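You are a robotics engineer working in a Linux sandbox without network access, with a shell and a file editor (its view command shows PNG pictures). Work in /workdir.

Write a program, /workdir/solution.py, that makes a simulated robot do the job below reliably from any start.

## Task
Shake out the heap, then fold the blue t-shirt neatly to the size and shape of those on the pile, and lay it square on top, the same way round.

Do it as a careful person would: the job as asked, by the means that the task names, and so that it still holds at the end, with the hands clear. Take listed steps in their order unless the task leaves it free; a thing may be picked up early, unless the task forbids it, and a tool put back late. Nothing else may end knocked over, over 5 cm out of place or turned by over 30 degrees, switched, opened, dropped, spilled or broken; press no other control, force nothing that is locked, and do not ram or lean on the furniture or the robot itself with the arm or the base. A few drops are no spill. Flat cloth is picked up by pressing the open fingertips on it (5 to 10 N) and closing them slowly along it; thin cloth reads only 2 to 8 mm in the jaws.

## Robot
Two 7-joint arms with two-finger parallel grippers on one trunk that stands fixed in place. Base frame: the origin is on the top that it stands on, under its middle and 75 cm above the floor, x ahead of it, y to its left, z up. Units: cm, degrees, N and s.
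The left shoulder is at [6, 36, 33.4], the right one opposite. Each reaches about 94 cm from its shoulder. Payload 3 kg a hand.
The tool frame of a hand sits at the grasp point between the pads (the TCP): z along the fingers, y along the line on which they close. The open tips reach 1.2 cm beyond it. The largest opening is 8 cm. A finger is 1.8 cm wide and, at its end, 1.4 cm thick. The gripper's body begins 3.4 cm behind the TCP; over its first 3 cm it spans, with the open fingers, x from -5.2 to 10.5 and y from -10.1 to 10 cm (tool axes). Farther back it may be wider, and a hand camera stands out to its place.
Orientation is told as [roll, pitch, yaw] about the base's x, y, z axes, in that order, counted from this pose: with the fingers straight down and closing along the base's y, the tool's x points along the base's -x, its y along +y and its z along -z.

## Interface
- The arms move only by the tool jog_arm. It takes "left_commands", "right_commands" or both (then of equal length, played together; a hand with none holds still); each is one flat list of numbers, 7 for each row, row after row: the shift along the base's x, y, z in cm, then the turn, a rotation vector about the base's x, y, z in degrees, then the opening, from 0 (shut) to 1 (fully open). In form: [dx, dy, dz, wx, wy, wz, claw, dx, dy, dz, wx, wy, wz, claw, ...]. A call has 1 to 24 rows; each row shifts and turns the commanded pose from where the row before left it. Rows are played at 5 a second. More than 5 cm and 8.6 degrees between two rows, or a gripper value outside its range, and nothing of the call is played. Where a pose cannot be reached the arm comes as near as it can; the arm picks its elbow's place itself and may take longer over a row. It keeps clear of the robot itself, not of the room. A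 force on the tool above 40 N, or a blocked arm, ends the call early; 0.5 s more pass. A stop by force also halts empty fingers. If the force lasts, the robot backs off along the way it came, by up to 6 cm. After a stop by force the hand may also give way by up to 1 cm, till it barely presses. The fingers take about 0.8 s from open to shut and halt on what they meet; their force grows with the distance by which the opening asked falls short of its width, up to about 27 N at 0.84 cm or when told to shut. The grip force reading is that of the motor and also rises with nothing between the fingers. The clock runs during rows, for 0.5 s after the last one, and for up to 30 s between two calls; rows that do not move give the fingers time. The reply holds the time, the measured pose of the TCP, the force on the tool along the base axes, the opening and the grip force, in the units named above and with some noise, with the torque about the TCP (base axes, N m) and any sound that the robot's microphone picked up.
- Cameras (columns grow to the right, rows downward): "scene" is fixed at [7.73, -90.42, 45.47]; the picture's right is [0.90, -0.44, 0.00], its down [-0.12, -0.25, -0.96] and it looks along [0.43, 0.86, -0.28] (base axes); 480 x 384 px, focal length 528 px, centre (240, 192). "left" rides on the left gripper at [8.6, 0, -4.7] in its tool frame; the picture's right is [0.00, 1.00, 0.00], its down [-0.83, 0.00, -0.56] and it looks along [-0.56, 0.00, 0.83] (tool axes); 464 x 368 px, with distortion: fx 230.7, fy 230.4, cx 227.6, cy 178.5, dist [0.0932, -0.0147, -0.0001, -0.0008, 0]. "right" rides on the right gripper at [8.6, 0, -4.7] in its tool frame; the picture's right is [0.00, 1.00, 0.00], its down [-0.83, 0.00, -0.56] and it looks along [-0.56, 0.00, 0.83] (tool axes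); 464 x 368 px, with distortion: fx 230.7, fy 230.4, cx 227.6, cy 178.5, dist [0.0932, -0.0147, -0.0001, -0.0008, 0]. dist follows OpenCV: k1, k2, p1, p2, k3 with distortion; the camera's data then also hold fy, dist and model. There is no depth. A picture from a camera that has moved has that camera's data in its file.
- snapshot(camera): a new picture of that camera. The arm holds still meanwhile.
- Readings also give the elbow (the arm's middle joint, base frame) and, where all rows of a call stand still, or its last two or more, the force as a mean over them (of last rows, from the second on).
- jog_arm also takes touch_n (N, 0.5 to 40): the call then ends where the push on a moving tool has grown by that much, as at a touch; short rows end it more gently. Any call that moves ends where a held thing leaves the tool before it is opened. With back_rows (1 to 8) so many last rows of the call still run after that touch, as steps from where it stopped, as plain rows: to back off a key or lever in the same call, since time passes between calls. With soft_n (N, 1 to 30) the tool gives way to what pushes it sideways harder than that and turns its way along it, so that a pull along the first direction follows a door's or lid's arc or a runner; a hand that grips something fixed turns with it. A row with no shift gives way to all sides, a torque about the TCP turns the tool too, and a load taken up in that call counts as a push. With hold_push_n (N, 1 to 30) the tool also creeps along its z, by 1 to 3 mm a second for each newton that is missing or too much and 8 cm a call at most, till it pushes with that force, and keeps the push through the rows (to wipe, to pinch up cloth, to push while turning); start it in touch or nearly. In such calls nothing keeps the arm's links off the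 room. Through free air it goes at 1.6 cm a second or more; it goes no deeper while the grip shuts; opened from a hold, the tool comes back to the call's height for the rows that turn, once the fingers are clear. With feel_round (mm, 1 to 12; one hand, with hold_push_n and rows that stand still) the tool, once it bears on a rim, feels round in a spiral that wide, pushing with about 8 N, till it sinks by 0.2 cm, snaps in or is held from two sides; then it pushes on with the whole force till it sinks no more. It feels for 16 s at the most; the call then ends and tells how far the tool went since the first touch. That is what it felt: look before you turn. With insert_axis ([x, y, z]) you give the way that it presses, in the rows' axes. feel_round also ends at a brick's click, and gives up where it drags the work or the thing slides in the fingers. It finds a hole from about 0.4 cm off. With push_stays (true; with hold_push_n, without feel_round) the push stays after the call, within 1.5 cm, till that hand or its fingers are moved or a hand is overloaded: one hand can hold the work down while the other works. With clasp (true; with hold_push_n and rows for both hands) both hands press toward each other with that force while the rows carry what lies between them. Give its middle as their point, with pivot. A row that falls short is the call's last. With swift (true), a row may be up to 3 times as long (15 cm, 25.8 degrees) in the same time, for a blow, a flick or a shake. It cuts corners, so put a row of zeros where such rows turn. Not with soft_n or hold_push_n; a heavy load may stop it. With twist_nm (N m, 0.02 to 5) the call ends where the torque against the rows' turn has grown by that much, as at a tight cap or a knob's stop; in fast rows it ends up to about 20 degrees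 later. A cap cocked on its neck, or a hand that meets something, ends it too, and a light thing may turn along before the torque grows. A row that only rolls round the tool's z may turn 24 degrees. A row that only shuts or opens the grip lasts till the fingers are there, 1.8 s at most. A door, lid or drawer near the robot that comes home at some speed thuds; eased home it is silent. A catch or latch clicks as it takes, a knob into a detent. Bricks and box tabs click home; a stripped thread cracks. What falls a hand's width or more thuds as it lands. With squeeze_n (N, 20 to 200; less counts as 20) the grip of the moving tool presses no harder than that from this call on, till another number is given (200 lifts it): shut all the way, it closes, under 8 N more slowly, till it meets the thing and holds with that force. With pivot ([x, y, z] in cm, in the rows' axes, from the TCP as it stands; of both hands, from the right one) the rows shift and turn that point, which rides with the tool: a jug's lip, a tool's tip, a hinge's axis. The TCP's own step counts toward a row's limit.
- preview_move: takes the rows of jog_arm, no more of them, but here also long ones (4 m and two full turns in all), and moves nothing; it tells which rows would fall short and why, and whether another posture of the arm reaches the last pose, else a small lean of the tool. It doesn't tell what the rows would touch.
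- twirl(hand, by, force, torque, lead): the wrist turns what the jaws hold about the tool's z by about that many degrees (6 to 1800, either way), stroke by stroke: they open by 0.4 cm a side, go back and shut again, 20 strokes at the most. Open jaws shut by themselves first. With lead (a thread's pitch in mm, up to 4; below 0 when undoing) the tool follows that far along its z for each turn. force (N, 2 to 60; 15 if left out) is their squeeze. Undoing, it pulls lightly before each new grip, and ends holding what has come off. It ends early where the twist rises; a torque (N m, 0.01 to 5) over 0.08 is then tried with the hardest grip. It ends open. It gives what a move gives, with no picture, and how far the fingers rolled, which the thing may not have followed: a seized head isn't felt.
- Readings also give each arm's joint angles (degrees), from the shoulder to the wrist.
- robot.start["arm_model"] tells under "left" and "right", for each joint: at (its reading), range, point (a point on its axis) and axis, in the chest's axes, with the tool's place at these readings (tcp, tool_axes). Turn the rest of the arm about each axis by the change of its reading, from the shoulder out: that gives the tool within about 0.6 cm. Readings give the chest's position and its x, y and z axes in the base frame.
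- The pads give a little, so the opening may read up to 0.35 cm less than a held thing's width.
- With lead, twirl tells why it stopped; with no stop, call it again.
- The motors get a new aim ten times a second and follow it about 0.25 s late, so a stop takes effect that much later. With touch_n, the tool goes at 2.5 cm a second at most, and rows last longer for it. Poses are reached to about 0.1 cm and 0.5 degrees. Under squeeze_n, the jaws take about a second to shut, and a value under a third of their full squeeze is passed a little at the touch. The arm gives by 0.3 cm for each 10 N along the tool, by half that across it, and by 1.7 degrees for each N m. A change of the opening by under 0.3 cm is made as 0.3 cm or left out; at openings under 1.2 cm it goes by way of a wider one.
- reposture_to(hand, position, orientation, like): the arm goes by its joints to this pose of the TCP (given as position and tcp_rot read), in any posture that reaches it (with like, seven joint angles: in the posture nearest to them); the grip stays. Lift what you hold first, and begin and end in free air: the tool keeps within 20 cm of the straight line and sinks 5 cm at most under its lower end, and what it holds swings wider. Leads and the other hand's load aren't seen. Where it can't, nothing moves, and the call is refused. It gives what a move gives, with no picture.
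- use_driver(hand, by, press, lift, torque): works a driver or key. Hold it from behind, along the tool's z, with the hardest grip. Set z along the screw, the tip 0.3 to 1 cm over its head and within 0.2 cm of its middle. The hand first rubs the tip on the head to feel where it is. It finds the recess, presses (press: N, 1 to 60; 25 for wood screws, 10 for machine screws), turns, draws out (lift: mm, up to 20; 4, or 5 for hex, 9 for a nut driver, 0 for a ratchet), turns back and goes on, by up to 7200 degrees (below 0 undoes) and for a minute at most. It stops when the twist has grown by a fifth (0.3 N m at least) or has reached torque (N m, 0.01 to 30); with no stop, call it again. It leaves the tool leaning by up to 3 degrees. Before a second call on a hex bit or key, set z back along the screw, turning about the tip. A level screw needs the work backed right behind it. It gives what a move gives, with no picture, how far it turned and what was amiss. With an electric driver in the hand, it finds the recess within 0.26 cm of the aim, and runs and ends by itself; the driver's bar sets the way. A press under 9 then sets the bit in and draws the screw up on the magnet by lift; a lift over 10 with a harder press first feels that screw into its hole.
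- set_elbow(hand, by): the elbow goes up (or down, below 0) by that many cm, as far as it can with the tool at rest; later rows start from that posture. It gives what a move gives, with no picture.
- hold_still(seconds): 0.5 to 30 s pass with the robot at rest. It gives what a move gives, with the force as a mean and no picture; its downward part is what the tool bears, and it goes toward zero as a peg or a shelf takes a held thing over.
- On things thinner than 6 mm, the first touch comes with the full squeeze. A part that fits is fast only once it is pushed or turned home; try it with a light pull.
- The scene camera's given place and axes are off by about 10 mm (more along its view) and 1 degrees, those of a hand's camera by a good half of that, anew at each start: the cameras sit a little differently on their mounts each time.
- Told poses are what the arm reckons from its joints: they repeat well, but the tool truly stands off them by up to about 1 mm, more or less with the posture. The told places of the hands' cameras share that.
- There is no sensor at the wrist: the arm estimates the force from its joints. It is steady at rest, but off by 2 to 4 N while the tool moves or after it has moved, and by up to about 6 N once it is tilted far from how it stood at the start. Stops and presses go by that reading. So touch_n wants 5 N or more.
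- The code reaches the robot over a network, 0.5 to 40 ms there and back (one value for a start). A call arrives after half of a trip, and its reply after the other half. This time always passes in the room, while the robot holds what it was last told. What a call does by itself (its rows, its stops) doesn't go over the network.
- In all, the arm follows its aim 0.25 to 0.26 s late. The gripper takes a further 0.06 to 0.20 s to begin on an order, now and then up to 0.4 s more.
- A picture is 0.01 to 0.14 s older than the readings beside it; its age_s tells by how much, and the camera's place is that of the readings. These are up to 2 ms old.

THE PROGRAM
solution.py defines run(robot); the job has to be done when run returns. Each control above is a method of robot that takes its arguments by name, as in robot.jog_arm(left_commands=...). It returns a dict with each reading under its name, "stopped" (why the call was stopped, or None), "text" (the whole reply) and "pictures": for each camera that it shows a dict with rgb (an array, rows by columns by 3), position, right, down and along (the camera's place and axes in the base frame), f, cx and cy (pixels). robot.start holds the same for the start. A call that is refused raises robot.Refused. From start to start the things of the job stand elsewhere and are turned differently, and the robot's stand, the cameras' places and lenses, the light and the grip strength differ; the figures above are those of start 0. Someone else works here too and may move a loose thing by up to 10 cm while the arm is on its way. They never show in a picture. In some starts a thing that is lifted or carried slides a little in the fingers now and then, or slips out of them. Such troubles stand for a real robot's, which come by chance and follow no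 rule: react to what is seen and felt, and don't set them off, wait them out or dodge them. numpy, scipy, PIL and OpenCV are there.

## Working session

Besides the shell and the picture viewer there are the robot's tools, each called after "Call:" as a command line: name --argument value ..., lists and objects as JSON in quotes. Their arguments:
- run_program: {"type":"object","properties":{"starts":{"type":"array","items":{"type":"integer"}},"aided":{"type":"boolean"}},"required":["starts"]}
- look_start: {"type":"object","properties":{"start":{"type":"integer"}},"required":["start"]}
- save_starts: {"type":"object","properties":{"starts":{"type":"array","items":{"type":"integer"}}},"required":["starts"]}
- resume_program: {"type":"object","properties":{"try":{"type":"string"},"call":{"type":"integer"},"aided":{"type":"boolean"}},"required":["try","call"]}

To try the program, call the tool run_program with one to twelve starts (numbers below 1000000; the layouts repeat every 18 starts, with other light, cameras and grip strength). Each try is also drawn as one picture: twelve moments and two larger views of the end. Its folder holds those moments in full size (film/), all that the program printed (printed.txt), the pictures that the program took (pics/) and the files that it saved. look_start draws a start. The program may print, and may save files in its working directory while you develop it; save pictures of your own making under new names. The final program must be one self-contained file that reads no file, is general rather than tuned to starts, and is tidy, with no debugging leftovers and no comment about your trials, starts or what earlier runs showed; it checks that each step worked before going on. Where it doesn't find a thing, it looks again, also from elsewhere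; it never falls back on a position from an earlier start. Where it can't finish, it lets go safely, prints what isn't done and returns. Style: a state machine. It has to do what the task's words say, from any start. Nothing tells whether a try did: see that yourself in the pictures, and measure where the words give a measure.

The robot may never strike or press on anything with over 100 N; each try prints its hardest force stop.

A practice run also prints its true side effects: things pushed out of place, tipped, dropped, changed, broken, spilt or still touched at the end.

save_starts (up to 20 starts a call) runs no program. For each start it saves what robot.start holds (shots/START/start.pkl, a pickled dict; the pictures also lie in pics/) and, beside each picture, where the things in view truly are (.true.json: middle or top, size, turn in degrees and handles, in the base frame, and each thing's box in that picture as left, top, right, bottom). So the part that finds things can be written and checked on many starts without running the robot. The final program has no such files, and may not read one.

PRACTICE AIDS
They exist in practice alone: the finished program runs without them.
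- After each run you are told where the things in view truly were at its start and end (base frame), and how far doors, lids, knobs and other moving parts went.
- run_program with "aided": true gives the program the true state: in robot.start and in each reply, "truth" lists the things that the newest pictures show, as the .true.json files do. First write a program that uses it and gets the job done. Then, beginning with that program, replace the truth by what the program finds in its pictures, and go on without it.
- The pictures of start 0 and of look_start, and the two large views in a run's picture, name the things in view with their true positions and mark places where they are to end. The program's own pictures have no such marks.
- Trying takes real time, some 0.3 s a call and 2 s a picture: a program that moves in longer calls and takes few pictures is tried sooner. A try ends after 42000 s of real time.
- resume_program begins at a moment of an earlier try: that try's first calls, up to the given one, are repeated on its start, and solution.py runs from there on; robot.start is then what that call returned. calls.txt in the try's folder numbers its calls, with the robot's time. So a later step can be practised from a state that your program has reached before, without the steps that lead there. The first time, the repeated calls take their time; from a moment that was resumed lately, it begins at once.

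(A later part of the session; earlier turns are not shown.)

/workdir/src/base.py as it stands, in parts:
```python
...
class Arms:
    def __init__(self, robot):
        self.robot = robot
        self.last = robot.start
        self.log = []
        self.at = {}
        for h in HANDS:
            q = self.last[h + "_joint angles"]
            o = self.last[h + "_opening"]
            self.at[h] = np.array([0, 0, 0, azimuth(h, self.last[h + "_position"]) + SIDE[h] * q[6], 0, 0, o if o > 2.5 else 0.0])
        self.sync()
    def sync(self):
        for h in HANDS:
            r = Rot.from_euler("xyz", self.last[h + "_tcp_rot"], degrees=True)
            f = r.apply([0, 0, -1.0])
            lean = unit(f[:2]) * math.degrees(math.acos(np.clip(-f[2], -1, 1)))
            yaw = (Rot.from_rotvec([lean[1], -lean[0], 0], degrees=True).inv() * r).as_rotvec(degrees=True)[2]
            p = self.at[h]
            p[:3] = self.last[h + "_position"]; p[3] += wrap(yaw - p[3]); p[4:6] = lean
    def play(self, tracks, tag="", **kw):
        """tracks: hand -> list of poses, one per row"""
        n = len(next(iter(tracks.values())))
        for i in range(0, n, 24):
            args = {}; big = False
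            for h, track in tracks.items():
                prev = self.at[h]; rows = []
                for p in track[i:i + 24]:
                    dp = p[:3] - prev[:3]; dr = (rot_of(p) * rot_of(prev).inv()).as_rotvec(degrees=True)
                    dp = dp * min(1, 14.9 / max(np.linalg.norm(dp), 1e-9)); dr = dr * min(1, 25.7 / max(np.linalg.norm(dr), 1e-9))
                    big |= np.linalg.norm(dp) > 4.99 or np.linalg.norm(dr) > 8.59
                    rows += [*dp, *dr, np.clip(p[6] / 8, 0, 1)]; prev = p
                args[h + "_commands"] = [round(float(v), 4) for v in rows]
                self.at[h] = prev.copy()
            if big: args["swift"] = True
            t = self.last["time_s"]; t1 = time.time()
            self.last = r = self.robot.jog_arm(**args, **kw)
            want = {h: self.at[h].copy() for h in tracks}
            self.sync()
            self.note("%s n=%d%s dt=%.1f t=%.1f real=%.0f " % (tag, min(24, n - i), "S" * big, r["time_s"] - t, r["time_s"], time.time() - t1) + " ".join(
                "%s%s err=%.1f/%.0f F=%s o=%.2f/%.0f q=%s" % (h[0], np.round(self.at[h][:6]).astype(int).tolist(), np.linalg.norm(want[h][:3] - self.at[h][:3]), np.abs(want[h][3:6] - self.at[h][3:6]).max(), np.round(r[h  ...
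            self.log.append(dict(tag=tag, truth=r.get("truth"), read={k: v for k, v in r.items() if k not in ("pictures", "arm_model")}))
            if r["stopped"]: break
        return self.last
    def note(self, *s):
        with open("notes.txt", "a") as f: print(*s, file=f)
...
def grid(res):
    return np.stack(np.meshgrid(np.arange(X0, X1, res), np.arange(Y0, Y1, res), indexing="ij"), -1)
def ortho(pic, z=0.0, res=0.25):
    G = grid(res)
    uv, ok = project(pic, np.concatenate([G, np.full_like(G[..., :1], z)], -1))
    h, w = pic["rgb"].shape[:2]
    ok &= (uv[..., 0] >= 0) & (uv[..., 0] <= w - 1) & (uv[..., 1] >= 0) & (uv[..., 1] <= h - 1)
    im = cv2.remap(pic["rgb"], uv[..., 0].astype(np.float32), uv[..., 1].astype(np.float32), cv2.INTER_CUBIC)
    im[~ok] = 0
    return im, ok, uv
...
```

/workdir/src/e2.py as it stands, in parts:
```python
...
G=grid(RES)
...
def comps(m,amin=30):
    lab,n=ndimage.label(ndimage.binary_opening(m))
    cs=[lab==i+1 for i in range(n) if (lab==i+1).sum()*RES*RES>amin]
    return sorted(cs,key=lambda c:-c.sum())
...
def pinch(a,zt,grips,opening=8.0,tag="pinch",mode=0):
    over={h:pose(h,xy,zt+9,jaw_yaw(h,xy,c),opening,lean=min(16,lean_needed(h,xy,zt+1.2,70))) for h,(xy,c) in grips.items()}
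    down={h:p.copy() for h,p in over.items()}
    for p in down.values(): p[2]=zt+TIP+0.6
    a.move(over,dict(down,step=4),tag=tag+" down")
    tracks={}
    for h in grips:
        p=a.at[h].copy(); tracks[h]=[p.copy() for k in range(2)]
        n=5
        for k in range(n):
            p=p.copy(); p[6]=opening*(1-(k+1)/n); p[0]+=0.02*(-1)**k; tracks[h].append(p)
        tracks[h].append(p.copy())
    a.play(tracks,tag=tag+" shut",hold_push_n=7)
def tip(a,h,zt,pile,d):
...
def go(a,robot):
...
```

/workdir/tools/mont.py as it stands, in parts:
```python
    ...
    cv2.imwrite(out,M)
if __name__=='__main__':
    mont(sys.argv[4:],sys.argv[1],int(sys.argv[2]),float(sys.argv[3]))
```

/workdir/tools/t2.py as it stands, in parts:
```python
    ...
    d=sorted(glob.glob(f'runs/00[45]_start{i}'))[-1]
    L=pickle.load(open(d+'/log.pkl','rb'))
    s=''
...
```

Call:
run_program --starts '[0,1,3,4,5,7,8,10,13,14,15,16]' --aided true

```text
start 0: the program crashed; ended at 2 s after 1 calls; force stops 0; side effects: none; picture: runs/007_start0/film.png
truly, at the start (base frame, cm): blue t-shirt middle [44.9, -18.4, 3.4], its own corners (two of the hem, then the upper outer ends) [[35.6, -20.3, -0.5], [45.7, -16.4, -0.8], [38.4, -31.9, 0.2], [37.3, -13.3, -0.9]], the middle of its top edge [56.2, -20.3, -0.5], 12% lying open
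truly, at the end (base frame, cm): blue t-shirt middle [44.9, -18.4, 3.4], its own corners (two of the hem, then the upper outer ends) [[35.6, -20.3, -0.5], [45.7, -16.4, -0.8], [38.4, -31.9, 0.2], [37.3, -13.3, -0.9]], the middle of its top edge [56.2, -20.3, -0.5], 12% lying open
Traceback (most recent call last):
  File "solution.py", line 183, in run
    try: go(a,robot)
         ~~^^^^^^^^^
  File "solution.py", line 186, in go
    a.move({"left":look_pose("left",45,30),"right":look_pose("right",45,-25)},tag="look")
    ~~~~~~^^^^^^^^^^^^^^^^^^^^^^^^^^^^^^^^^^^^^^^^^^^^^^^^^^^^^^^^^^^^^^^^^^^^^^^^^^^^^^^
  File "solution.py", line 105, in move
    return self.play(tracks, tag=tag, **kw)
           ~~~~~~~~~^^^^^^^^^^^^^^^^^^^^^^^
  File "solution.py", line 85, in play
    self.note("%s n=%d%s dt=%.1f t=%.1f real=%.0f " % (tag, min(24, n - i), "S" * big, r["time_s"] - t, r["time_s"], time.time() - t1) + " ".join(
                                                                            ~~~~^~~~~
TypeError: can't multiply sequence by non-int of type 'numpy.bool'

start 1: the program crashed; ended at 2 s after 1 calls; force stops 0; side effects: none; picture: runs/007_start1/film.png
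truly, at the start (base frame, cm): blue t-shirt middle [49.2, -16.3, 4.1], its own corners (two of the hem, then the upper outer ends) [[58.2, -13.4, 0.2], [48.6, -18.4, -0.1], [54.1, -2.2, 0.9], [57.3, -20.6, -0.2]], the middle of its top edge [37.8, -15.7, 0.2], 12% lying open
truly, at the end (base frame, cm): blue t-shirt middle [49.2, -16.3, 4.1], its own corners (two of the hem, then the upper outer ends) [[58.2, -13.4, 0.2], [48.6, -18.4, -0.1], [54.1, -2.2, 0.9], [57.3, -20.6, -0.2]], the middle of its top edge [37.8, -15.7, 0.2], 12% lying open
Traceback (most recent call last):
  File "solution.py", line 183, in run
    try: go(a,robot)
         ~~^^^^^^^^^
  File "solution.py", line 186, in go
    a.move({"left":look_pose("left",45,30),"right":look_pose("right",45,-25)},tag="look")
    ~~~~~~^^^^^^^^^^^^^^^^^^^^^^^^^^^^^^^^^^^^^^^^^^^^^^^^^^^^^^^^^^^^^^^^^^^^^^^^^^^^^^^
  File "solution.py", line 105, in move
    return self.play(tracks, tag=tag, **kw)
           ~~~~~~~~~^^^^^^^^^^^^^^^^^^^^^^^
  File "solution.py", line 85, in play
    self.note("%s n=%d%s dt=%.1f t=%.1f real=%.0f " % (tag, min(24, n - i), "S" * big, r["time_s"] - t, r["time_s"], time.time() - t1) + " ".join(
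                                                                            ~~~~^~~~~
TypeError: can't multiply sequence by non-int of type 'numpy.bool'

start 3: the program crashed; ended at 2 s after 1 calls; force stops 0; side effects: none; picture: runs/007_start3/film.png
truly, at the start (base frame, cm): blue t-shirt middle [53.1, -15.0, 3.7], its own corners (two of the hem, then the upper outer ends) [[62.0, -11.9, -0.2], [52.5, -17.1, -0.5], [57.7, -0.8, 0.5], [61.3, -19.1, -0.6]], the middle of its top edge [41.7, -14.6, -0.2], 12% lying open
truly, at the end (base frame, cm): blue t-shirt middle [53.1, -15.0, 3.7], its own corners (two of the hem, then the upper outer ends) [[62.0, -11.9, -0.2], [52.5, -17.1, -0.5], [57.7, -0.8, 0.5], [61.3, -19.1, -0.6]], the middle of its top edge [41.7, -14.6, -0.2], 12% lying open
Traceback (most recent call last):
  File "solution.py", line 183, in run
    try: go(a,robot)
         ~~^^^^^^^^^
  File "solution.py", line 186, in go
    a.move({"left":look_pose("left",45,30),"right":look_pose("right",45,-25)},tag="look")
    ~~~~~~^^^^^^^^^^^^^^^^^^^^^^^^^^^^^^^^^^^^^^^^^^^^^^^^^^^^^^^^^^^^^^^^^^^^^^^^^^^^^^^
  File "solution.py", line 105, in move
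    return self.play(tracks, tag=tag, **kw)
           ~~~~~~~~~^^^^^^^^^^^^^^^^^^^^^^^
  File "solution.py", line 85, in play
    self.note("%s n=%d%s dt=%.1f t=%.1f real=%.0f " % (tag, min(24, n - i), "S" * big, r["time_s"] - t, r["time_s"], time.time() - t1) + " ".join(
                                                                            ~~~~^~~~~
TypeError: can't multiply sequence by non-int of type 'numpy.bool'

start 4: the program crashed; ended at 2 s after 1 calls; force stops 0; side effects: none; picture: runs/007_start4/film.png
truly, at the start (base frame, cm): blue t-shirt middle [50.7, -16.8, 5.1], its own corners (two of the hem, then the upper outer ends) [[59.6, -19.4, -0.1], [56.8, -18.0, -0.1], [58.7, -10.6, 2.3], [57.8, -11.5, -0.1]], the middle of its top edge [47.7, -16.3, 8.5], 10% lying open
truly, at the end (base frame, cm): blue t-shirt middle [50.7, -16.8, 5.1], its own corners (two of the hem, then the upper outer ends) [[59.6, -19.4, -0.1], [56.8, -18.0, -0.1], [58.7, -10.6, 2.3], [57.8, -11.5, -0.1]], the middle of its top edge [47.7, -16.3, 8.5], 10% lying open
Traceback (most recent call last):
  File "solution.py", line 183, in run
    try: go(a,robot)
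         ~~^^^^^^^^^
  File "solution.py", line 186, in go
    a.move({"left":look_pose("left",45,30),"right":look_pose("right",45,-25)},tag="look")
    ~~~~~~^^^^^^^^^^^^^^^^^^^^^^^^^^^^^^^^^^^^^^^^^^^^^^^^^^^^^^^^^^^^^^^^^^^^^^^^^^^^^^^
  File "solution.py", line 105, in move
    return self.play(tracks, tag=tag, **kw)
           ~~~~~~~~~^^^^^^^^^^^^^^^^^^^^^^^
  File "solution.py", line 85, in play
    self.note("%s n=%d%s dt=%.1f t=%.1f real=%.0f " % (tag, min(24, n - i), "S" * big, r["time_s"] - t, r["time_s"], time.time() - t1) + " ".join(
                                                                            ~~~~^~~~~
TypeError: can't multiply sequence by non-int of type 'numpy.bool'

start 5: the program crashed; ended at 1 s after 1 calls; force stops 0; side effects: none; picture: runs/007_start5/film.png
truly, at the start (base frame, cm): blue t-shirt middle [49.3, -17.3, 5.2], its own corners (two of the hem, then the upper outer ends) [[58.1, -20.0, 0.0], [55.3, -18.6, 0.0], [57.4, -11.2, 2.4], [56.4, -12.1, -0.1]], the middle of its top edge [46.3, -16.7, 8.6], 10% lying open
truly, at the end (base frame, cm): blue t-shirt middle [49.3, -17.3, 5.2], its own corners (two of the hem, then the upper outer ends) [[58.1, -20.0, 0.0], [55.3, -18.6, 0.0], [57.4, -11.2, 2.4], [56.4, -12.1, -0.1]], the middle of its top edge [46.3, -16.7, 8.6], 10% lying open
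Traceback (most recent call last):
  File "solution.py", line 183, in run
    try: go(a,robot)
         ~~^^^^^^^^^
  File "solution.py", line 186, in go
    a.move({"left":look_pose("left",45,30),"right":look_pose("right",45,-25)},tag="look")
    ~~~~~~^^^^^^^^^^^^^^^^^^^^^^^^^^^^^^^^^^^^^^^^^^^^^^^^^^^^^^^^^^^^^^^^^^^^^^^^^^^^^^^
  File "solution.py", line 105, in move
    return self.play(tracks, tag=tag, **kw)
           ~~~~~~~~~^^^^^^^^^^^^^^^^^^^^^^^
  File "solution.py", line 85, in play
    self.note("%s n=%d%s dt=%.1f t=%.1f real=%.0f " % (tag, min(24, n - i), "S" * big, r["time_s"] - t, r["time_s"], time.time() - t1) + " ".join(
                                                                            ~~~~^~~~~
TypeError: can't multiply sequence by non-int of type 'numpy.bool'

start 7: the program crashed; ended at 2 s after 1 calls; force stops 0; side effects: none; picture: runs/007_start7/film.png
truly, at the start (base frame, cm): blue t-shirt middle [49.0, -18.4, 4.4], its own corners (two of the hem, then the upper outer ends) [[57.6, -21.6, -0.8], [54.9, -20.0, -0.8], [57.3, -12.8, 1.6], [56.3, -13.6, -0.8]], the middle of its top edge [45.9, -17.7, 7.8], 10% lying open
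truly, at the end (base frame, cm): blue t-shirt middle [49.0, -18.4, 4.4], its own corners (two of the hem, then the upper outer ends) [[57.6, -21.6, -0.8], [54.9, -20.0, -0.8], [57.3, -12.8, 1.6], [56.3, -13.6, -0.8]], the middle of its top edge [45.9, -17.7, 7.8], 10% lying open
Traceback (most recent call last):
  File "solution.py", line 183, in run
    try: go(a,robot)
         ~~^^^^^^^^^
  File "solution.py", line 186, in go
    a.move({"left":look_pose("left",45,30),"right":look_pose("right",45,-25)},tag="look")
    ~~~~~~^^^^^^^^^^^^^^^^^^^^^^^^^^^^^^^^^^^^^^^^^^^^^^^^^^^^^^^^^^^^^^^^^^^^^^^^^^^^^^^
  File "solution.py", line 105, in move
    return self.play(tracks, tag=tag, **kw)
           ~~~~~~~~~^^^^^^^^^^^^^^^^^^^^^^^
  File "solution.py", line 85, in play
    self.note("%s n=%d%s dt=%.1f t=%.1f real=%.0f " % (tag, min(24, n - i), "S" * big, r["time_s"] - t, r["time_s"], time.time() - t1) + " ".join(
                                                                            ~~~~^~~~~
TypeError: can't multiply sequence by non-int of type 'numpy.bool'

start 8: the program crashed; ended at 2 s after 1 calls; force stops 0; side effects: none; picture: runs/007_start8/film.png
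truly, at the start (base frame, cm): blue t-shirt middle [44.4, -24.8, 4.9], its own corners (two of the hem, then the upper outer ends) [[52.6, -28.8, -0.3], [50.1, -26.9, -0.3], [53.2, -19.9, 2.1], [52.1, -20.7, -0.3]], the middle of its top edge [41.4, -23.8, 8.3], 10% lying open
truly, at the end (base frame, cm): blue t-shirt middle [44.4, -24.8, 4.9], its own corners (two of the hem, then the upper outer ends) [[52.6, -28.8, -0.3], [50.1, -26.9, -0.3], [53.2, -19.9, 2.1], [52.1, -20.7, -0.3]], the middle of its top edge [41.4, -23.8, 8.3], 10% lying open
Traceback (most recent call last):
  File "solution.py", line 183, in run
    try: go(a,robot)
         ~~^^^^^^^^^
  File "solution.py", line 186, in go
    a.move({"left":look_pose("left",45,30),"right":look_pose("right",45,-25)},tag="look")
    ~~~~~~^^^^^^^^^^^^^^^^^^^^^^^^^^^^^^^^^^^^^^^^^^^^^^^^^^^^^^^^^^^^^^^^^^^^^^^^^^^^^^^
  File "solution.py", line 105, in move
    return self.play(tracks, tag=tag, **kw)
           ~~~~~~~~~^^^^^^^^^^^^^^^^^^^^^^^
  File "solution.py", line 85, in play
    self.note("%s n=%d%s dt=%.1f t=%.1f real=%.0f " % (tag, min(24, n - i), "S" * big, r["time_s"] - t, r["time_s"], time.time() - t1) + " ".join(
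                                                                            ~~~~^~~~~
TypeError: can't multiply sequence by non-int of type 'numpy.bool'

start 10: the program crashed; ended at 2 s after 1 calls; force stops 0; side effects: none; picture: runs/007_start10/film.png
truly, at the start (base frame, cm): blue t-shirt middle [46.4, -23.6, 5.3], its own corners (two of the hem, then the upper outer ends) [[54.8, -27.4, 0.1], [52.2, -25.6, 0.1], [55.1, -18.6, 2.5], [54.0, -19.3, 0.0]], the middle of its top edge [43.4, -22.7, 8.7], 10% lying open
truly, at the end (base frame, cm): blue t-shirt middle [46.4, -23.6, 5.3], its own corners (two of the hem, then the upper outer ends) [[54.8, -27.4, 0.1], [52.2, -25.6, 0.1], [55.1, -18.6, 2.5], [54.0, -19.3, 0.0]], the middle of its top edge [43.4, -22.7, 8.7], 10% lying open
Traceback (most recent call last):
  File "solution.py", line 183, in run
    try: go(a,robot)
         ~~^^^^^^^^^
  File "solution.py", line 186, in go
    a.move({"left":look_pose("left",45,30),"right":look_pose("right",45,-25)},tag="look")
    ~~~~~~^^^^^^^^^^^^^^^^^^^^^^^^^^^^^^^^^^^^^^^^^^^^^^^^^^^^^^^^^^^^^^^^^^^^^^^^^^^^^^^
  File "solution.py", line 105, in move
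    return self.play(tracks, tag=tag, **kw)
           ~~~~~~~~~^^^^^^^^^^^^^^^^^^^^^^^
  File "solution.py", line 85, in play
    self.note("%s n=%d%s dt=%.1f t=%.1f real=%.0f " % (tag, min(24, n - i), "S" * big, r["time_s"] - t, r["time_s"], time.time() - t1) + " ".join(
                                                                            ~~~~^~~~~
TypeError: can't multiply sequence by non-int of type 'numpy.bool'

start 13: the program crashed; ended at 2 s after 1 calls; force stops 0; side effects: none; picture: runs/007_start13/film.png
truly, at the start (base frame, cm): blue t-shirt middle [50.8, -18.2, 3.4], its own corners (two of the hem, then the upper outer ends) [[60.0, -16.0, -0.5], [50.0, -20.3, -0.8], [56.8, -4.5, 0.2], [58.5, -23.1, -0.9]], the middle of its top edge [39.5, -16.7, -0.5], 12% lying open
truly, at the end (base frame, cm): blue t-shirt middle [50.8, -18.2, 3.4], its own corners (two of the hem, then the upper outer ends) [[60.0, -16.0, -0.5], [50.0, -20.3, -0.8], [56.8, -4.5, 0.2], [58.5, -23.1, -0.9]], the middle of its top edge [39.5, -16.7, -0.5], 12% lying open
Traceback (most recent call last):
  File "solution.py", line 183, in run
    try: go(a,robot)
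         ~~^^^^^^^^^
  File "solution.py", line 186, in go
    a.move({"left":look_pose("left",45,30),"right":look_pose("right",45,-25)},tag="look")
    ~~~~~~^^^^^^^^^^^^^^^^^^^^^^^^^^^^^^^^^^^^^^^^^^^^^^^^^^^^^^^^^^^^^^^^^^^^^^^^^^^^^^^
  File "solution.py", line 105, in move
    return self.play(tracks, tag=tag, **kw)
           ~~~~~~~~~^^^^^^^^^^^^^^^^^^^^^^^
  File "solution.py", line 85, in play
    self.note("%s n=%d%s dt=%.1f t=%.1f real=%.0f " % (tag, min(24, n - i), "S" * big, r["time_s"] - t, r["time_s"], time.time() - t1) + " ".join(
                                                                            ~~~~^~~~~
TypeError: can't multiply sequence by non-int of type 'numpy.bool'

start 14: the program crashed; ended at 1 s after 1 calls; force stops 0; side effects: none; picture: runs/007_start14/film.png
truly, at the start (base frame, cm): blue t-shirt middle [51.2, -16.8, 5.2], its own corners (two of the hem, then the upper outer ends) [[60.0, -19.2, 0.0], [57.2, -17.9, 0.0], [59.0, -10.4, 2.4], [58.1, -11.4, 0.0]], the middle of its top edge [48.1, -16.3, 8.6], 10% lying open
truly, at the end (base frame, cm): blue t-shirt middle [51.2, -16.8, 5.2], its own corners (two of the hem, then the upper outer ends) [[60.0, -19.2, 0.0], [57.2, -17.9, 0.0], [59.0, -10.4, 2.4], [58.1, -11.4, 0.0]], the middle of its top edge [48.1, -16.3, 8.6], 10% lying open
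Traceback (most recent call last):
  File "solution.py", line 183, in run
    try: go(a,robot)
         ~~^^^^^^^^^
  File "solution.py", line 186, in go
    a.move({"left":look_pose("left",45,30),"right":look_pose("right",45,-25)},tag="look")
    ~~~~~~^^^^^^^^^^^^^^^^^^^^^^^^^^^^^^^^^^^^^^^^^^^^^^^^^^^^^^^^^^^^^^^^^^^^^^^^^^^^^^^
  File "solution.py", line 105, in move
    return self.play(tracks, tag=tag, **kw)
           ~~~~~~~~~^^^^^^^^^^^^^^^^^^^^^^^
  File "solution.py", line 85, in play
    self.note("%s n=%d%s dt=%.1f t=%.1f real=%.0f " % (tag, min(24, n - i), "S" * big, r["time_s"] - t, r["time_s"], time.time() - t1) + " ".join(
                                                                            ~~~~^~~~~
TypeError: can't multiply sequence by non-int of type 'numpy.bool'

start 15: the program crashed; ended at 2 s after 1 calls; force stops 0; side effects: none; picture: runs/007_start15/film.png
truly, at the start (base frame, cm): blue t-shirt middle [43.8, -24.6, 3.8], its own corners (two of the hem, then the upper outer ends) [[34.3, -25.0, -0.1], [45.0, -22.7, -0.4], [35.2, -36.8, 0.6], [37.1, -18.3, -0.4]], the middle of its top edge [54.6, -28.3, -0.1], 12% lying open
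truly, at the end (base frame, cm): blue t-shirt middle [43.8, -24.6, 3.8], its own corners (two of the hem, then the upper outer ends) [[34.3, -25.0, -0.1], [45.0, -22.7, -0.4], [35.2, -36.8, 0.6], [37.1, -18.3, -0.4]], the middle of its top edge [54.6, -28.3, -0.1], 12% lying open
Traceback (most recent call last):
  File "solution.py", line 183, in run
    try: go(a,robot)
         ~~^^^^^^^^^
  File "solution.py", line 186, in go
    a.move({"left":look_pose("left",45,30),"right":look_pose("right",45,-25)},tag="look")
    ~~~~~~^^^^^^^^^^^^^^^^^^^^^^^^^^^^^^^^^^^^^^^^^^^^^^^^^^^^^^^^^^^^^^^^^^^^^^^^^^^^^^^
  File "solution.py", line 105, in move
    return self.play(tracks, tag=tag, **kw)
           ~~~~~~~~~^^^^^^^^^^^^^^^^^^^^^^^
  File "solution.py", line 85, in play
    self.note("%s n=%d%s dt=%.1f t=%.1f real=%.0f " % (tag, min(24, n - i), "S" * big, r["time_s"] - t, r["time_s"], time.time() - t1) + " ".join(
                                                                            ~~~~^~~~~
TypeError: can't multiply sequence by non-int of type 'numpy.bool'

start 16: the program crashed; ended at 2 s after 1 calls; force stops 0; side effects: none; picture: runs/007_start16/film.png
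truly, at the start (base frame, cm): blue t-shirt middle [48.9, -17.1, 4.4], its own corners (two of the hem, then the upper outer ends) [[57.8, -19.5, -0.8], [55.0, -18.1, -0.8], [56.7, -10.7, 1.6], [55.8, -11.6, -0.8]], the middle of its top edge [45.8, -16.6, 7.8], 10% lying open
truly, at the end (base frame, cm): blue t-shirt middle [48.9, -17.1, 4.4], its own corners (two of the hem, then the upper outer ends) [[57.8, -19.5, -0.8], [55.0, -18.1, -0.8], [56.7, -10.7, 1.6], [55.8, -11.6, -0.8]], the middle of its top edge [45.8, -16.6, 7.8], 10% lying open
Traceback (most recent call last):
  File "solution.py", line 183, in run
    try: go(a,robot)
         ~~^^^^^^^^^
  File "solution.py", line 186, in go
    a.move({"left":look_pose("left",45,30),"right":look_pose("right",45,-25)},tag="look")
    ~~~~~~^^^^^^^^^^^^^^^^^^^^^^^^^^^^^^^^^^^^^^^^^^^^^^^^^^^^^^^^^^^^^^^^^^^^^^^^^^^^^^^
  File "solution.py", line 105, in move
    return self.play(tracks, tag=tag, **kw)
           ~~~~~~~~~^^^^^^^^^^^^^^^^^^^^^^^
  File "solution.py", line 85, in play
    self.note("%s n=%d%s dt=%.1f t=%.1f real=%.0f " % (tag, min(24, n - i), "S" * big, r["time_s"] - t, r["time_s"], time.time() - t1) + " ".join(
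                                                                            ~~~~^~~~~
TypeError: can't multiply sequence by non-int of type 'numpy.bool'
```

```bash
cd /workdir; ls runs | tail -3; cat runs/007_start0/notes.txt
```

```text
007_start5
007_start7
007_start8cat: runs/007_start0/notes.txt: No such file or directory
```

```bash
cd /workdir && sed -i 's/"S" \* big/"S" * bool(big)/' src/base.py && python3 - <<'E'
s=open('src/e2.py').read()
s=s.replace("""    try: go(a,robot)
""","""    try: go(a,robot)
    except Exception:
        import traceback; a.note(traceback.format_exc()); print("exception")
""")
open('src/e2.py','w').write(s)
E
cat > tools/mock.py <<'E'
"""Kinematic stand-in for dry runs: the table is a flat picture."""
import sys,glob,os,pickle,math; sys.path[:0]=['/workdir/src','/workdir/tools']
import numpy as np,cv2
from scipy.spatial.transform import Rotation as Rot
import base
RD=np.diag([-1.,1,-1])
class Mock:
    class Refused(Exception): pass
    def __init__(s,n):
        s.start=pickle.load(open(f'/workdir/shots/{n}/start.pkl','rb'))
        L=pickle.load(open(sorted(glob.glob(f'/workdir/runs/00[45]_start{n}'))[-1]+'/log.pkl','rb'))
        s.start['truth']=L[1]['truth']
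        o=[base.ortho(l['pic'],0,.25) for l in L]; G=base.grid(.25)
        s.tex=np.where((G[...,1]>3)[...,None],o[0][0],o[1][0]); s.tex[s.tex.sum(-1)==0]=(110,165,135)
        s.st={k:v for k,v in s.start.items() if k not in('pictures','arm_model')}
    def rep(s,stop=None): return dict(s.st,stopped=stop,pictures={})
    def jog_arm(s,left_commands=None,right_commands=None,swift=False,**kw):
        stop=None
        if left_commands and right_commands: assert len(left_commands)==len(right_commands)
        assert not(swift and ('hold_push_n' in kw or 'soft_n' in kw))
        for h,c in(('left',left_commands),('right',right_commands)):
            if c is None: continue
            assert all(type(v) is float for v in c)
            R=np.array(c).reshape(-1,7); assert 1<=len(R)<=24
            p=np.array(s.st[h+'_position']); r=Rot.from_euler('xyz',s.st[h+'_tcp_rot'],degrees=True)
            for w in R:
                k=3 if swift else 1
                assert np.linalg.norm(w[:3])<=5*k and np.linalg.norm(w[3:6])<=8.6*k and 0<=w[6]<=1,w
                p=p+w[:3]; r=Rot.from_rotvec(w[3:6],degrees=True)*r
                if 'touch_n' in kw and p[2]<1: p[2]=1; stop='touch'; break
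            s.st[h+'_position']=p.tolist(); s.st[h+'_tcp_rot']=r.as_euler('xyz',degrees=True).tolist(); s.st[h+'_opening']=max(.5,w[6]*8)
        s.st['time_s']+=len(R)*.2+.5
        return s.rep(stop)
    def hold_still(s,seconds): s.st['time_s']+=seconds; return s.rep()
    def preview_move(s,**k): return dict(text='all reached',stopped=None)
    def reposture_to(s,hand,position,orientation,like=None):
        s.st[hand+'_position']=list(position); s.st[hand+'_tcp_rot']=list(orientation); return s.rep()
    def snapshot(s,camera):
        p=dict(s.start['pictures'][camera])
        if camera!='scene':
            R=Rot.from_euler('xyz',s.st[camera+'_tcp_rot'],degrees=True).as_matrix()@RD
            p.update(position=np.array(s.st[camera+'_position'])+R@[8.6,0,-4.7],right=R@[0,1,0],down=R@[-.8268,0,-.5625],along=R@[-.5625,0,.8268])
            h,w=p['rgb'].shape[:2]; uv=np.stack(np.meshgrid(np.arange(w),np.arange(h)),-1).astype(np.float32)
            n=cv2.undistortPoints(uv.reshape(-1,1,2),np.array([[p['f'],0,p['cx']],[0,p['fy'],p['cy']],[0,0,1]]),p['dist']).reshape(h,w,2)
            d=n[...,:1]*p['right']+n[...,1:]*p['down']+p['along']; t=np.where(d[...,2]<-.01,-p['position'][2]/np.minimum(d[...,2],-.01),1e4)
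            W=p['position']+d*t[...,None]
            p['rgb']=cv2.remap(s.tex,((W[...,1]-base.Y0)/.25).astype(np.float32),((W[...,0]-base.X0)/.25).astype(np.float32),1,borderValue=(150,150,140))
        return dict(s.rep(),pictures={camera:p})
if __name__=='__main__':
    import runpy
    os.makedirs('/tmp/mock',exist_ok=True); os.chdir('/tmp/mock'); open('notes.txt','w')
    runpy.run_path('/workdir/solution.py')['run'](Mock(int(sys.argv[1])))
E
cat src/base.py src/e2.py > solution.py; python3 tools/mock.py 0; tail -8 /tmp/mock/notes.txt | cut -c1-150
```

```text
stretch n=1 dt=0.7 t=33.1 real=0 l[50,44,70,0,0,0] err=0.0/0 F=[0,0,0] o=0.50/0 q=[32,5,5,113,-1,62,38] r[50,-50,70,0,0,0] err=0.0/0 F=[0,0,0] o=0.50/
stretch n=1 dt=0.7 t=33.8 real=0 l[50,46,70,0,0,0] err=0.0/0 F=[0,0,0] o=0.50/0 q=[32,5,5,113,-1,62,38] r[50,-52,70,0,0,0] err=0.0/0 F=[0,0,0] o=0.50/
stretch n=1 dt=0.7 t=34.5 real=0 l[50,48,70,0,0,0] err=0.0/0 F=[0,0,0] o=0.50/0 q=[32,5,5,113,-1,62,38] r[50,-54,70,0,0,0] err=0.0/0 F=[0,0,0] o=0.50/
SNAP scene stretched 33 [[[35.6, -20.3, -0.5], [45.7, -16.4, -0.8], [38.4, -31.9, 0.2], [37.3, -13.3, -0.9]], [56.2, -20.3, -0.5], 0.12]
fling n=14S dt=3.3 t=37.8 real=0 l[33,47,3,0,0,0] err=0.0/0 F=[0,0,0] o=0.50/0 q=[32,5,5,113,-1,62,38] r[33,-53,3,0,0,0] err=0.0/0 F=[0,0,0] o=0.50/0 
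look n=10S dt=2.5 t=40.3 real=0 l[45,15,60,0,-20,0] err=0.0/0 F=[0,0,0] o=8.00/0 q=[32,5,5,113,-1,62,38] r[45,-25,60,0,-20,0] err=0.0/0 F=[0,0,0] o=8.
SNAP left end 36 [[[35.6, -20.3, -0.5], [45.7, -16.4, -0.8], [38.4, -31.9, 0.2], [37.3, -13.3, -0.9]], [56.2, -20.3, -0.5], 0.12]
SNAP right end 37 [[[35.6, -20.3, -0.5], [45.7, -16.4, -0.8], [38.4, -31.9, 0.2], [37.3, -13.3, -0.9]], [56.2, -20.3, -0.5], 0.12]
```

Call:
run_program --starts '[0,1,3,4,5,7,8,10,13,14,15,16]' --aided true

```text
start 0: the program ran to its end; ended at 58 s after 38 calls; force stops 0; side effects: shirt on the floor; picture: runs/008_start0/film.png
truly, at the start (base frame, cm): blue t-shirt middle [44.9, -18.4, 3.4], its own corners (two of the hem, then the upper outer ends) [[35.6, -20.3, -0.5], [45.7, -16.4, -0.8], [38.4, -31.9, 0.2], [37.3, -13.3, -0.9]], the middle of its top edge [56.2, -20.3, -0.5], 12% lying open
truly, at the end (base frame, cm):

start 1: the program ran to its end; ended at 50 s after 38 calls; force stops 0; side effects: none; picture: runs/008_start1/film.png
truly, at the start (base frame, cm): blue t-shirt middle [49.2, -16.3, 4.1], its own corners (two of the hem, then the upper outer ends) [[58.2, -13.4, 0.2], [48.6, -18.4, -0.1], [54.1, -2.2, 0.9], [57.3, -20.6, -0.2]], the middle of its top edge [37.8, -15.7, 0.2], 12% lying open
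truly, at the end (base frame, cm): blue t-shirt middle [57.0, -36.6, 2.3], its own corners (two of the hem, then the upper outer ends) [[62.3, -25.8, 0.4], [51.0, -28.4, 2.4], [38.6, -35.4, 1.1], [62.4, -25.9, -0.2]], the middle of its top edge [45.5, -28.7, -0.1], 19% lying open

start 3: the program ran to its end; ended at 51 s after 38 calls; force stops 1, the hardest at 40 N; side effects: shirt on the floor; picture: runs/008_start3/film.png
truly, at the start (base frame, cm): blue t-shirt middle [53.1, -15.0, 3.7], its own corners (two of the hem, then the upper outer ends) [[62.0, -11.9, -0.2], [52.5, -17.1, -0.5], [57.7, -0.8, 0.5], [61.3, -19.1, -0.6]], the middle of its top edge [41.7, -14.6, -0.2], 12% lying open
truly, at the end (base frame, cm): blue t-shirt middle [52.6, -54.7, -65.6], its own corners (two of the hem, then the upper outer ends) [[53.0, -42.3, -74.5], [70.5, -43.5, -66.0], [61.3, -76.7, -60.8], [56.5, -38.5, -73.0]], the middle of its top edge [53.2, -61.2, -61.8], 25% lying open

start 4: the program ran to its end; ended at 58 s after 38 calls; force stops 0; side effects: shirt on the floor; picture: runs/008_start4/film.png
truly, at the start (base frame, cm): blue t-shirt middle [50.7, -16.8, 5.1], its own corners (two of the hem, then the upper outer ends) [[59.6, -19.4, -0.1], [56.8, -18.0, -0.1], [58.7, -10.6, 2.3], [57.8, -11.5, -0.1]], the middle of its top edge [47.7, -16.3, 8.5], 10% lying open
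truly, at the end (base frame, cm): blue t-shirt middle [30.4, -53.0, -65.9], its own corners (two of the hem, then the upper outer ends) [[38.8, -54.0, -73.4], [29.3, -52.6, -74.1], [42.3, -56.0, -63.7], [37.2, -50.5, -63.7]], the middle of its top edge [21.8, -57.0, -64.0], 14% lying open

start 5: the program ran to its end; ended at 53 s after 31 calls; force stops 0; side effects: none; picture: runs/008_start5/film.png
truly, at the start (base frame, cm): blue t-shirt middle [49.3, -17.3, 5.2], its own corners (two of the hem, then the upper outer ends) [[58.1, -20.0, 0.0], [55.3, -18.6, 0.0], [57.4, -11.2, 2.4], [56.4, -12.1, -0.1]], the middle of its top edge [46.3, -16.7, 8.6], 10% lying open
truly, at the end (base frame, cm): blue t-shirt middle [43.2, -0.4, 0.8], its own corners (two of the hem, then the upper outer ends) [[63.7, 9.5, 0.0], [31.3, 34.7, 0.0], [52.5, 8.6, -0.1], [37.9, -33.8, 0.0]], the middle of its top edge [52.7, -23.9, 0.0], 46% lying open; folded blue t-shirt middle [65.1, 61.0, 2.8], turned 87.0 degrees

start 7: the program ran to its end; ended at 51 s after 31 calls; force stops 2, the hardest at 42 N; side effects: shirt is still touched; picture: runs/008_start7/film.png
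truly, at the start (base frame, cm): blue t-shirt middle [49.0, -18.4, 4.4], its own corners (two of the hem, then the upper outer ends) [[57.6, -21.6, -0.8], [54.9, -20.0, -0.8], [57.3, -12.8, 1.6], [56.3, -13.6, -0.8]], the middle of its top edge [45.9, -17.7, 7.8], 10% lying open
truly, at the end (base frame, cm): blue t-shirt middle [38.0, -29.4, 2.0], its own corners (two of the hem, then the upper outer ends) [[42.3, -12.9, 0.6], [50.6, -10.1, -0.4], [38.6, -45.7, -0.8], [34.7, -36.5, 5.9]], the middle of its top edge [35.7, -38.0, -0.8], 22% lying open; folded blue t-shirt middle [61.9, 59.1, 2.0], turned 86.0 degrees; folded blue t-shirt middle [61.6, 60.0, 0.0], turned 83.0 degrees

start 8: the program ran to its end; ended at 51 s after 31 calls; force stops 1, the hardest at 71 N; side effects: none; picture: runs/008_start8/film.png
truly, at the start (base frame, cm): blue t-shirt middle [44.4, -24.8, 4.9], its own corners (two of the hem, then the upper outer ends) [[52.6, -28.8, -0.3], [50.1, -26.9, -0.3], [53.2, -19.9, 2.1], [52.1, -20.7, -0.3]], the middle of its top edge [41.4, -23.8, 8.3], 10% lying open
truly, at the end (base frame, cm): blue t-shirt middle [40.1, 9.8, 1.3], its own corners (two of the hem, then the upper outer ends) [[53.0, 32.7, -0.3], [56.5, 29.5, 0.1], [38.3, -11.7, 2.3], [39.3, -12.0, -0.3]], the middle of its top edge [41.8, 12.8, 2.6], 35% lying open; folded blue t-shirt middle [68.2, 44.7, 2.5], turned 88.0 degrees; folded blue t-shirt middle [67.7, 45.8, 0.5], turned 86.0 degrees

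start 10: the program ran to its end; ended at 56 s after 31 calls; force stops 0; side effects: shirt is still touched; picture: runs/008_start10/film.png
truly, at the start (base frame, cm): blue t-shirt middle [46.4, -23.6, 5.3], its own corners (two of the hem, then the upper outer ends) [[54.8, -27.4, 0.1], [52.2, -25.6, 0.1], [55.1, -18.6, 2.5], [54.0, -19.3, 0.0]], the middle of its top edge [43.4, -22.7, 8.7], 10% lying open
truly, at the end (base frame, cm): blue t-shirt middle [42.8, -2.8, 1.0], its own corners (two of the hem, then the upper outer ends) [[59.4, 4.4, 1.4], [31.1, 34.1, 0.2], [62.3, 14.2, 0.0], [33.5, -39.1, 2.5]], the middle of its top edge [51.3, -21.2, 0.1], 44% lying open; folded blue t-shirt middle [69.3, 47.7, 2.9], turned 77.0 degrees; folded blue t-shirt middle [69.2, 48.0, 0.8], turned 74.0 degrees

start 13: the program ran to its end; ended at 52 s after 38 calls; force stops 1, the hardest at 40 N; side effects: shirt on the floor; picture: runs/008_start13/film.png
truly, at the start (base frame, cm): blue t-shirt middle [50.8, -18.2, 3.4], its own corners (two of the hem, then the upper outer ends) [[60.0, -16.0, -0.5], [50.0, -20.3, -0.8], [56.8, -4.5, 0.2], [58.5, -23.1, -0.9]], the middle of its top edge [39.5, -16.7, -0.5], 12% lying open
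truly, at the end (base frame, cm): blue t-shirt middle [46.6, -59.9, -64.5], its own corners (two of the hem, then the upper outer ends) [[58.8, -47.0, -74.8], [51.4, -57.0, -61.9], [39.7, -84.1, -61.9], [53.5, -48.9, -73.6]], the middle of its top edge [41.0, -60.3, -59.4], 24% lying open

start 14: the program ran to its end; ended at 52 s after 31 calls; force stops 0; side effects: none; picture: runs/008_start14/film.png
truly, at the start (base frame, cm): blue t-shirt middle [51.2, -16.8, 5.2], its own corners (two of the hem, then the upper outer ends) [[60.0, -19.2, 0.0], [57.2, -17.9, 0.0], [59.0, -10.4, 2.4], [58.1, -11.4, 0.0]], the middle of its top edge [48.1, -16.3, 8.6], 10% lying open
truly, at the end (base frame, cm): blue t-shirt middle [40.6, 6.4, 1.1], its own corners (two of the hem, then the upper outer ends) [[62.0, 15.1, 0.4], [29.9, 33.0, 0.0], [50.9, 9.4, 0.0], [34.1, -21.6, 2.8]], the middle of its top edge [42.4, -19.1, 0.0], 42% lying open; folded blue t-shirt middle [63.7, 56.4, 2.8], turned 102.0 degrees; folded blue t-shirt middle [63.0, 57.0, 0.8], turned 99.0 degrees

start 15: the program ran to its end; ended at 55 s after 38 calls; force stops 0; side effects: none; picture: runs/008_start15/film.png
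truly, at the start (base frame, cm): blue t-shirt middle [43.8, -24.6, 3.8], its own corners (two of the hem, then the upper outer ends) [[34.3, -25.0, -0.1], [45.0, -22.7, -0.4], [35.2, -36.8, 0.6], [37.1, -18.3, -0.4]], the middle of its top edge [54.6, -28.3, -0.1], 12% lying open
truly, at the end (base frame, cm): blue t-shirt middle [46.4, -41.8, 2.9], its own corners (two of the hem, then the upper outer ends) [[36.6, -47.6, -0.4], [52.8, -47.6, -0.4], [62.1, -34.4, -0.4], [37.1, -41.4, -0.4]], the middle of its top edge [47.1, -42.4, -0.4], 15% lying open

start 16: the program ran to its end; ended at 47 s after 31 calls; force stops 1, the hardest at 40 N; side effects: shirt is still touched; picture: runs/008_start16/film.png
truly, at the start (base frame, cm): blue t-shirt middle [48.9, -17.1, 4.4], its own corners (two of the hem, then the upper outer ends) [[57.8, -19.5, -0.8], [55.0, -18.1, -0.8], [56.7, -10.7, 1.6], [55.8, -11.6, -0.8]], the middle of its top edge [45.8, -16.6, 7.8], 10% lying open
truly, at the end (base frame, cm): blue t-shirt middle [40.1, -26.4, 0.4], its own corners (two of the hem, then the upper outer ends) [[32.0, 1.8, 0.4], [24.6, 5.9, -0.7], [49.9, -31.6, -0.8], [55.2, -42.6, 1.1]], the middle of its top edge [35.7, -49.1, -0.4], 36% lying open; folded blue t-shirt middle [51.8, 58.1, 2.0], turned 86.0 degrees; folded blue t-shirt middle [51.6, 58.3, 0.0], turned 83.0 degrees
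```

```bash
cd /workdir; cat runs/008_start0/notes.txt
```

```text
look n=5S dt=1.7 t=1.7 real=1 l[45,30,60,0,-20,0] err=0.0/0 F=[-1,-1,-1] o=8.00/0 q=[18,-11,-10,88,2,122,10] r[45,-25,60,0,-20,0] err=0.1/0 F=[-1,0,-1] o=8.00/0 q=[-10,-9,20,86,7,122,12]
SNAP left  1 [[[35.6, -20.3, -0.5], [45.7, -16.4, -0.8], [38.4, -31.9, 0.2], [37.3, -13.3, -0.9]], [56.2, -20.3, -0.5], 0.12]
SNAP right  2 [[[35.6, -20.3, -0.5], [45.7, -16.4, -0.8], [38.4, -31.9, 0.2], [37.3, -13.3, -0.9]], [56.2, -20.3, -0.5], 0.12]
over n=7S dt=2.2 t=3.9 real=2 l[40,10,3,-38,0,0] err=0.1/0 F=[0,-1,1] o=8.00/0 q=[35,21,2,149,-3,11,2] r[45,-20,22,23,0,0] err=0.1/0 F=[0,1,0] o=8.00/0 q=[-4,-12,27,149,9,42,-7]
touch n=8 dt=2.0 t=5.9 real=2 l[40,10,0,-38,0,0] err=1.3/0 F=[-2,-1,-1] o=8.00/0 q=[36,26,1,147,-3,7,2] STOP stopped in row 8 (left hand): the force on the tool changed by as much as was asked; the commanded pose now lies on the row's line, as far along as the tool got
zt -0.8799999999999999
in n=2S dt=1.7 t=7.6 real=42 l[40,10,15,-38,0,0] err=0.1/0 F=[0,0,-1] o=8.00/0 q=[33,-1,4,151,0,30,0] r[45,-20,6,23,0,0] err=0.1/0 F=[0,2,1] o=8.00/0 q=[-2,16,20,150,-20,16,15]
shut n=5S dt=2.2 t=9.8 real=75 l[42,45,50,0,-20,0] err=0.0/0 F=[0,-1,-1] o=8.00/0 q=[10,-21,-18,112,-9,108,-6] r[45,-20,6,23,0,0] err=0.2/0 F=[0,2,1] o=1.12/28 q=[-2,16,20,150,-20,16,15]
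lift n=10S dt=2.5 t=12.3 real=77 r[48,0,88,45,43,36] err=0.1/0 F=[2,1,-2] o=1.07/26 q=[1,-9,33,67,9,65,-8]
SNAP scene  8 [[[50.1, -1.2, 60.1], [50.4, 4.0, 72.8], [52.8, 2.2, 57.0], [41.9, 9.0, 49.2]], [50.7, 12.1, 55.7], 0.09]
SNAP left hang 9 [[[50.2, -1.3, 60.1], [50.5, 4.1, 72.7], [52.7, 2.3, 57.0], [42.1, 9.0, 49.2]], [50.7, 12.1, 55.7], 0.09]
lay n=10S dt=3.4 t=15.7 real=103 l[48,12,50,0,-20,0] err=0.2/0 F=[-1,1,-2] o=8.00/0 q=[23,-1,3,93,9,106,27] r[45,-42,22,-9,0,0] err=0.2/0 F=[0,-1,-1] o=1.02/25 q=[-22,-16,14,155,6,41,-5]
SNAP left tip 11 [[[33.1, -43.3, -0.8], [42.1, -42.8, 6.8], [41.7, -40.9, -0.6], [36.6, -27.1, -0.9]], [48.7, -28.3, -0.3], 0.13]
tip [ 44.31794872 -24.28205128] [-0.23174459 -0.97277667]
pinch down n=8S dt=2.9 t=18.6 real=84 l[44,-27,1,-104,0,0] err=0.2/0 F=[-1,0,1] o=8.00/0 q=[48,60,14,75,-17,47,-36]
pinch shut n=8 dt=8.1 t=26.7 real=311 l[44,-27,1,-103,0,0] err=0.3/0 F=[-1,1,8] o=0.80/5 q=[48,61,14,74,-17,46,-36]
SNAP left held 14 [[[33.1, -43.3, -0.8], [42.1, -42.8, 6.8], [41.7, -40.9, -0.7], [39.8, -26.9, -0.9]], [45.3, -27.7, -0.9], 0.12]
up n=6S dt=2.0 t=28.7 real=59 l[48,12,44,-31,0,0] err=1.0/1 F=[-1,-1,-1] o=0.00/15 q=[24,-14,5,118,2,76,-2] r[45,-42,45,-9,0,0] err=0.1/0 F=[1,0,-1] o=1.02/25 q=[-22,-30,11,131,6,80,-5] STOP stopped in row 6 (left hand): the held thing left the tool; the commanded pose is now the measured one
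swap n=9S dt=3.0 t=31.7 real=59 l[45,-10,92,-50,48,-56] err=0.1/0 F=[-3,-1,1] o=0.00/15 q=[31,-3,18,67,2,41,-1] r[42,-50,50,0,-20,0] err=0.1/0 F=[0,0,0] o=8.00/0 q=[-24,-18,6,111,-5,106,-20]
SNAP scene  17 [[[33.2, -43.0, 0.2], [46.2, -50.3, -9.0], [55.6, -50.5, -1.9], [34.9, -44.7, -0.9]], [45.0, -47.8, -0.7], 0.14]
SNAP right hang 18 [[[33.2, -43.0, 0.2], [46.2, -50.3, -9.0], [55.6, -50.5, -1.9], [34.9, -44.7, -0.9]], [45.0, -47.8, -0.7], 0.14]
lay n=8S dt=2.9 t=34.6 real=3 l[42,30,45,-10,0,0] err=0.1/0 F=[-2,-1,-1] o=0.00/14 q=[14,-36,-3,135,-2,80,2] r[48,-22,50,0,-20,0] err=0.1/0 F=[0,1,-2] o=8.00/0 q=[-11,-8,25,100,8,107,13]
SNAP right tip 20 [[[33.2, -43.0, 0.2], [46.2, -50.3, -9.0], [55.6, -50.5, -1.9], [34.9, -44.7, -0.9]], [45.0, -47.8, -0.7], 0.14]
tip [ 46.8        -54.10666667] [-0.09676925  0.99530684]
pinch down n=8S dt=2.2 t=36.8 real=15 r[47,-52,1,-85,0,0] err=0.3/0 F=[-1,-1,4] o=8.00/0 q=[-30,25,6,146,-14,9,74]
pinch shut n=8 dt=3.7 t=40.5 real=96 r[47,-52,1,-85,0,0] err=0.2/0 F=[1,-3,6] o=0.85/18 q=[-29,25,5,146,-14,9,74]
SNAP right held 23 [[[33.5, -43.8, 0.4], [47.3, -50.7, -12.3], [54.6, -51.3, -2.4], [35.2, -45.2, -0.9]], [45.7, -47.6, -0.8], 0.14]
up n=8S dt=3.2 t=43.7 real=72 l[50,32,70,0,0,0] err=0.1/0 F=[-2,-1,0] o=0.00/14 q=[11,-6,-5,68,0,118,6] r[50,-38,70,0,0,0] err=0.4/0 F=[0,0,-2] o=0.72/15 q=[-20,-7,15,70,2,116,-4]
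stretch n=1 dt=0.7 t=44.4 real=15 l[50,34,70,0,0,0] err=0.0/0 F=[-3,0,1] o=0.00/15 q=[10,-6,-6,68,0,118,3] r[50,-40,70,0,0,0] err=0.1/0 F=[1,0,-1] o=0.72/15 q=[-21,-7,14,70,2,116,-7]
stretch n=1 dt=1.5 t=45.9 real=30 l[50,36,70,0,0,0] err=0.0/0 F=[-2,-2,-1] o=0.00/15 q=[8,-6,-8,68,-1,118,1] r[50,-42,70,0,0,0] err=0.0/0 F=[0,0,-2] o=0.72/15 q=[-22,-6,12,70,2,117,-9]
stretch n=1 dt=0.7 t=46.6 real=16 l[50,38,70,0,0,0] err=0.0/0 F=[-2,-1,-2] o=0.00/15 q=[7,-6,-9,68,-1,118,-2] r[50,-44,70,0,0,0] err=0.1/0 F=[0,0,-2] o=0.72/16 q=[-23,-6,11,69,1,117,-11]
stretch n=1 dt=0.8 t=47.4 real=17 l[50,40,70,0,0,0] err=0.0/0 F=[-1,-2,-1] o=0.00/14 q=[6,-6,-10,68,-1,118,-4] r[50,-46,70,0,0,0] err=0.1/0 F=[0,-2,-1] o=0.72/15 q=[-24,-5,10,68,1,117,-14]
stretch n=1 dt=0.8 t=48.2 real=18 l[50,42,70,0,0,0] err=0.0/0 F=[0,-1,-2] o=0.00/15 q=[5,-5,-12,68,-1,118,-6] r[50,-48,70,0,0,0] err=0.1/0 F=[0,1,0] o=0.72/14 q=[-24,-4,9,67,0,117,-16]
stretch n=1 dt=0.7 t=48.9 real=15 l[50,44,70,0,0,0] err=0.1/0 F=[-1,-1,0] o=0.00/14 q=[4,-5,-13,67,-1,118,-9] r[50,-50,70,0,0,0] err=0.1/0 F=[0,2,-1] o=0.72/15 q=[-25,-3,7,65,0,117,-18]
stretch n=1 dt=0.7 t=49.6 real=15 l[50,46,70,0,0,0] err=0.0/0 F=[-2,-2,1] o=0.00/14 q=[3,-4,-14,66,-1,118,-12] r[50,-52,70,0,0,0] err=0.0/0 F=[0,1,-1] o=0.72/16 q=[-26,-1,6,64,0,118,-20]
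stretch n=1 dt=0.8 t=50.4 real=15 l[50,48,70,0,0,0] err=0.0/0 F=[0,-1,1] o=0.00/15 q=[2,-3,-16,65,-1,118,-14] r[50,-54,70,0,0,0] err=0.1/0 F=[0,-1,-3] o=0.72/15 q=[-27,0,5,61,0,118,-23]
SNAP scene stretched 33 [[[52.9, -62.8, 42.3], [51.2, -52.7, 55.7], [48.4, -59.1, 33.1], [44.2, -58.8, 16.4]], [51.4, -44.5, 22.2], 0.08]
fling n=14S dt=3.6 t=54.0 real=59 l[33,47,3,0,0,0] err=0.1/0 F=[-2,0,1] o=0.00/15 q=[-23,12,8,171,26,-4,-42] r[33,-53,3,0,0,0] err=0.1/0 F=[0,-2,0] o=0.70/14 q=[-33,14,1,168,0,-2,-32]
look n=10S dt=3.7 t=57.7 real=29 l[45,15,60,0,-20,0] err=0.2/0 F=[-2,0,0] o=8.00/0 q=[33,-3,-9,80,9,121,28] r[45,-25,60,0,-20,0] err=0.2/0 F=[-1,0,-1] o=8.00/0 q=[-12,-10,22,86,8,122,12]
SNAP left end 36 [[[39.1, -62.4, -64.8], [49.6, -55.3, -64.8], [32.0, -56.5, -64.0], [32.4, -57.3, -64.9]], [39.9, -54.2, -74.7], 0.1]
SNAP right end 37 [[[39.1, -62.4, -64.8], [49.6, -55.3, -64.8], [32.0, -56.5, -64.0], [32.4, -57.3, -64.9]], [39.9, -54.2, -74.7], 0.1]
```

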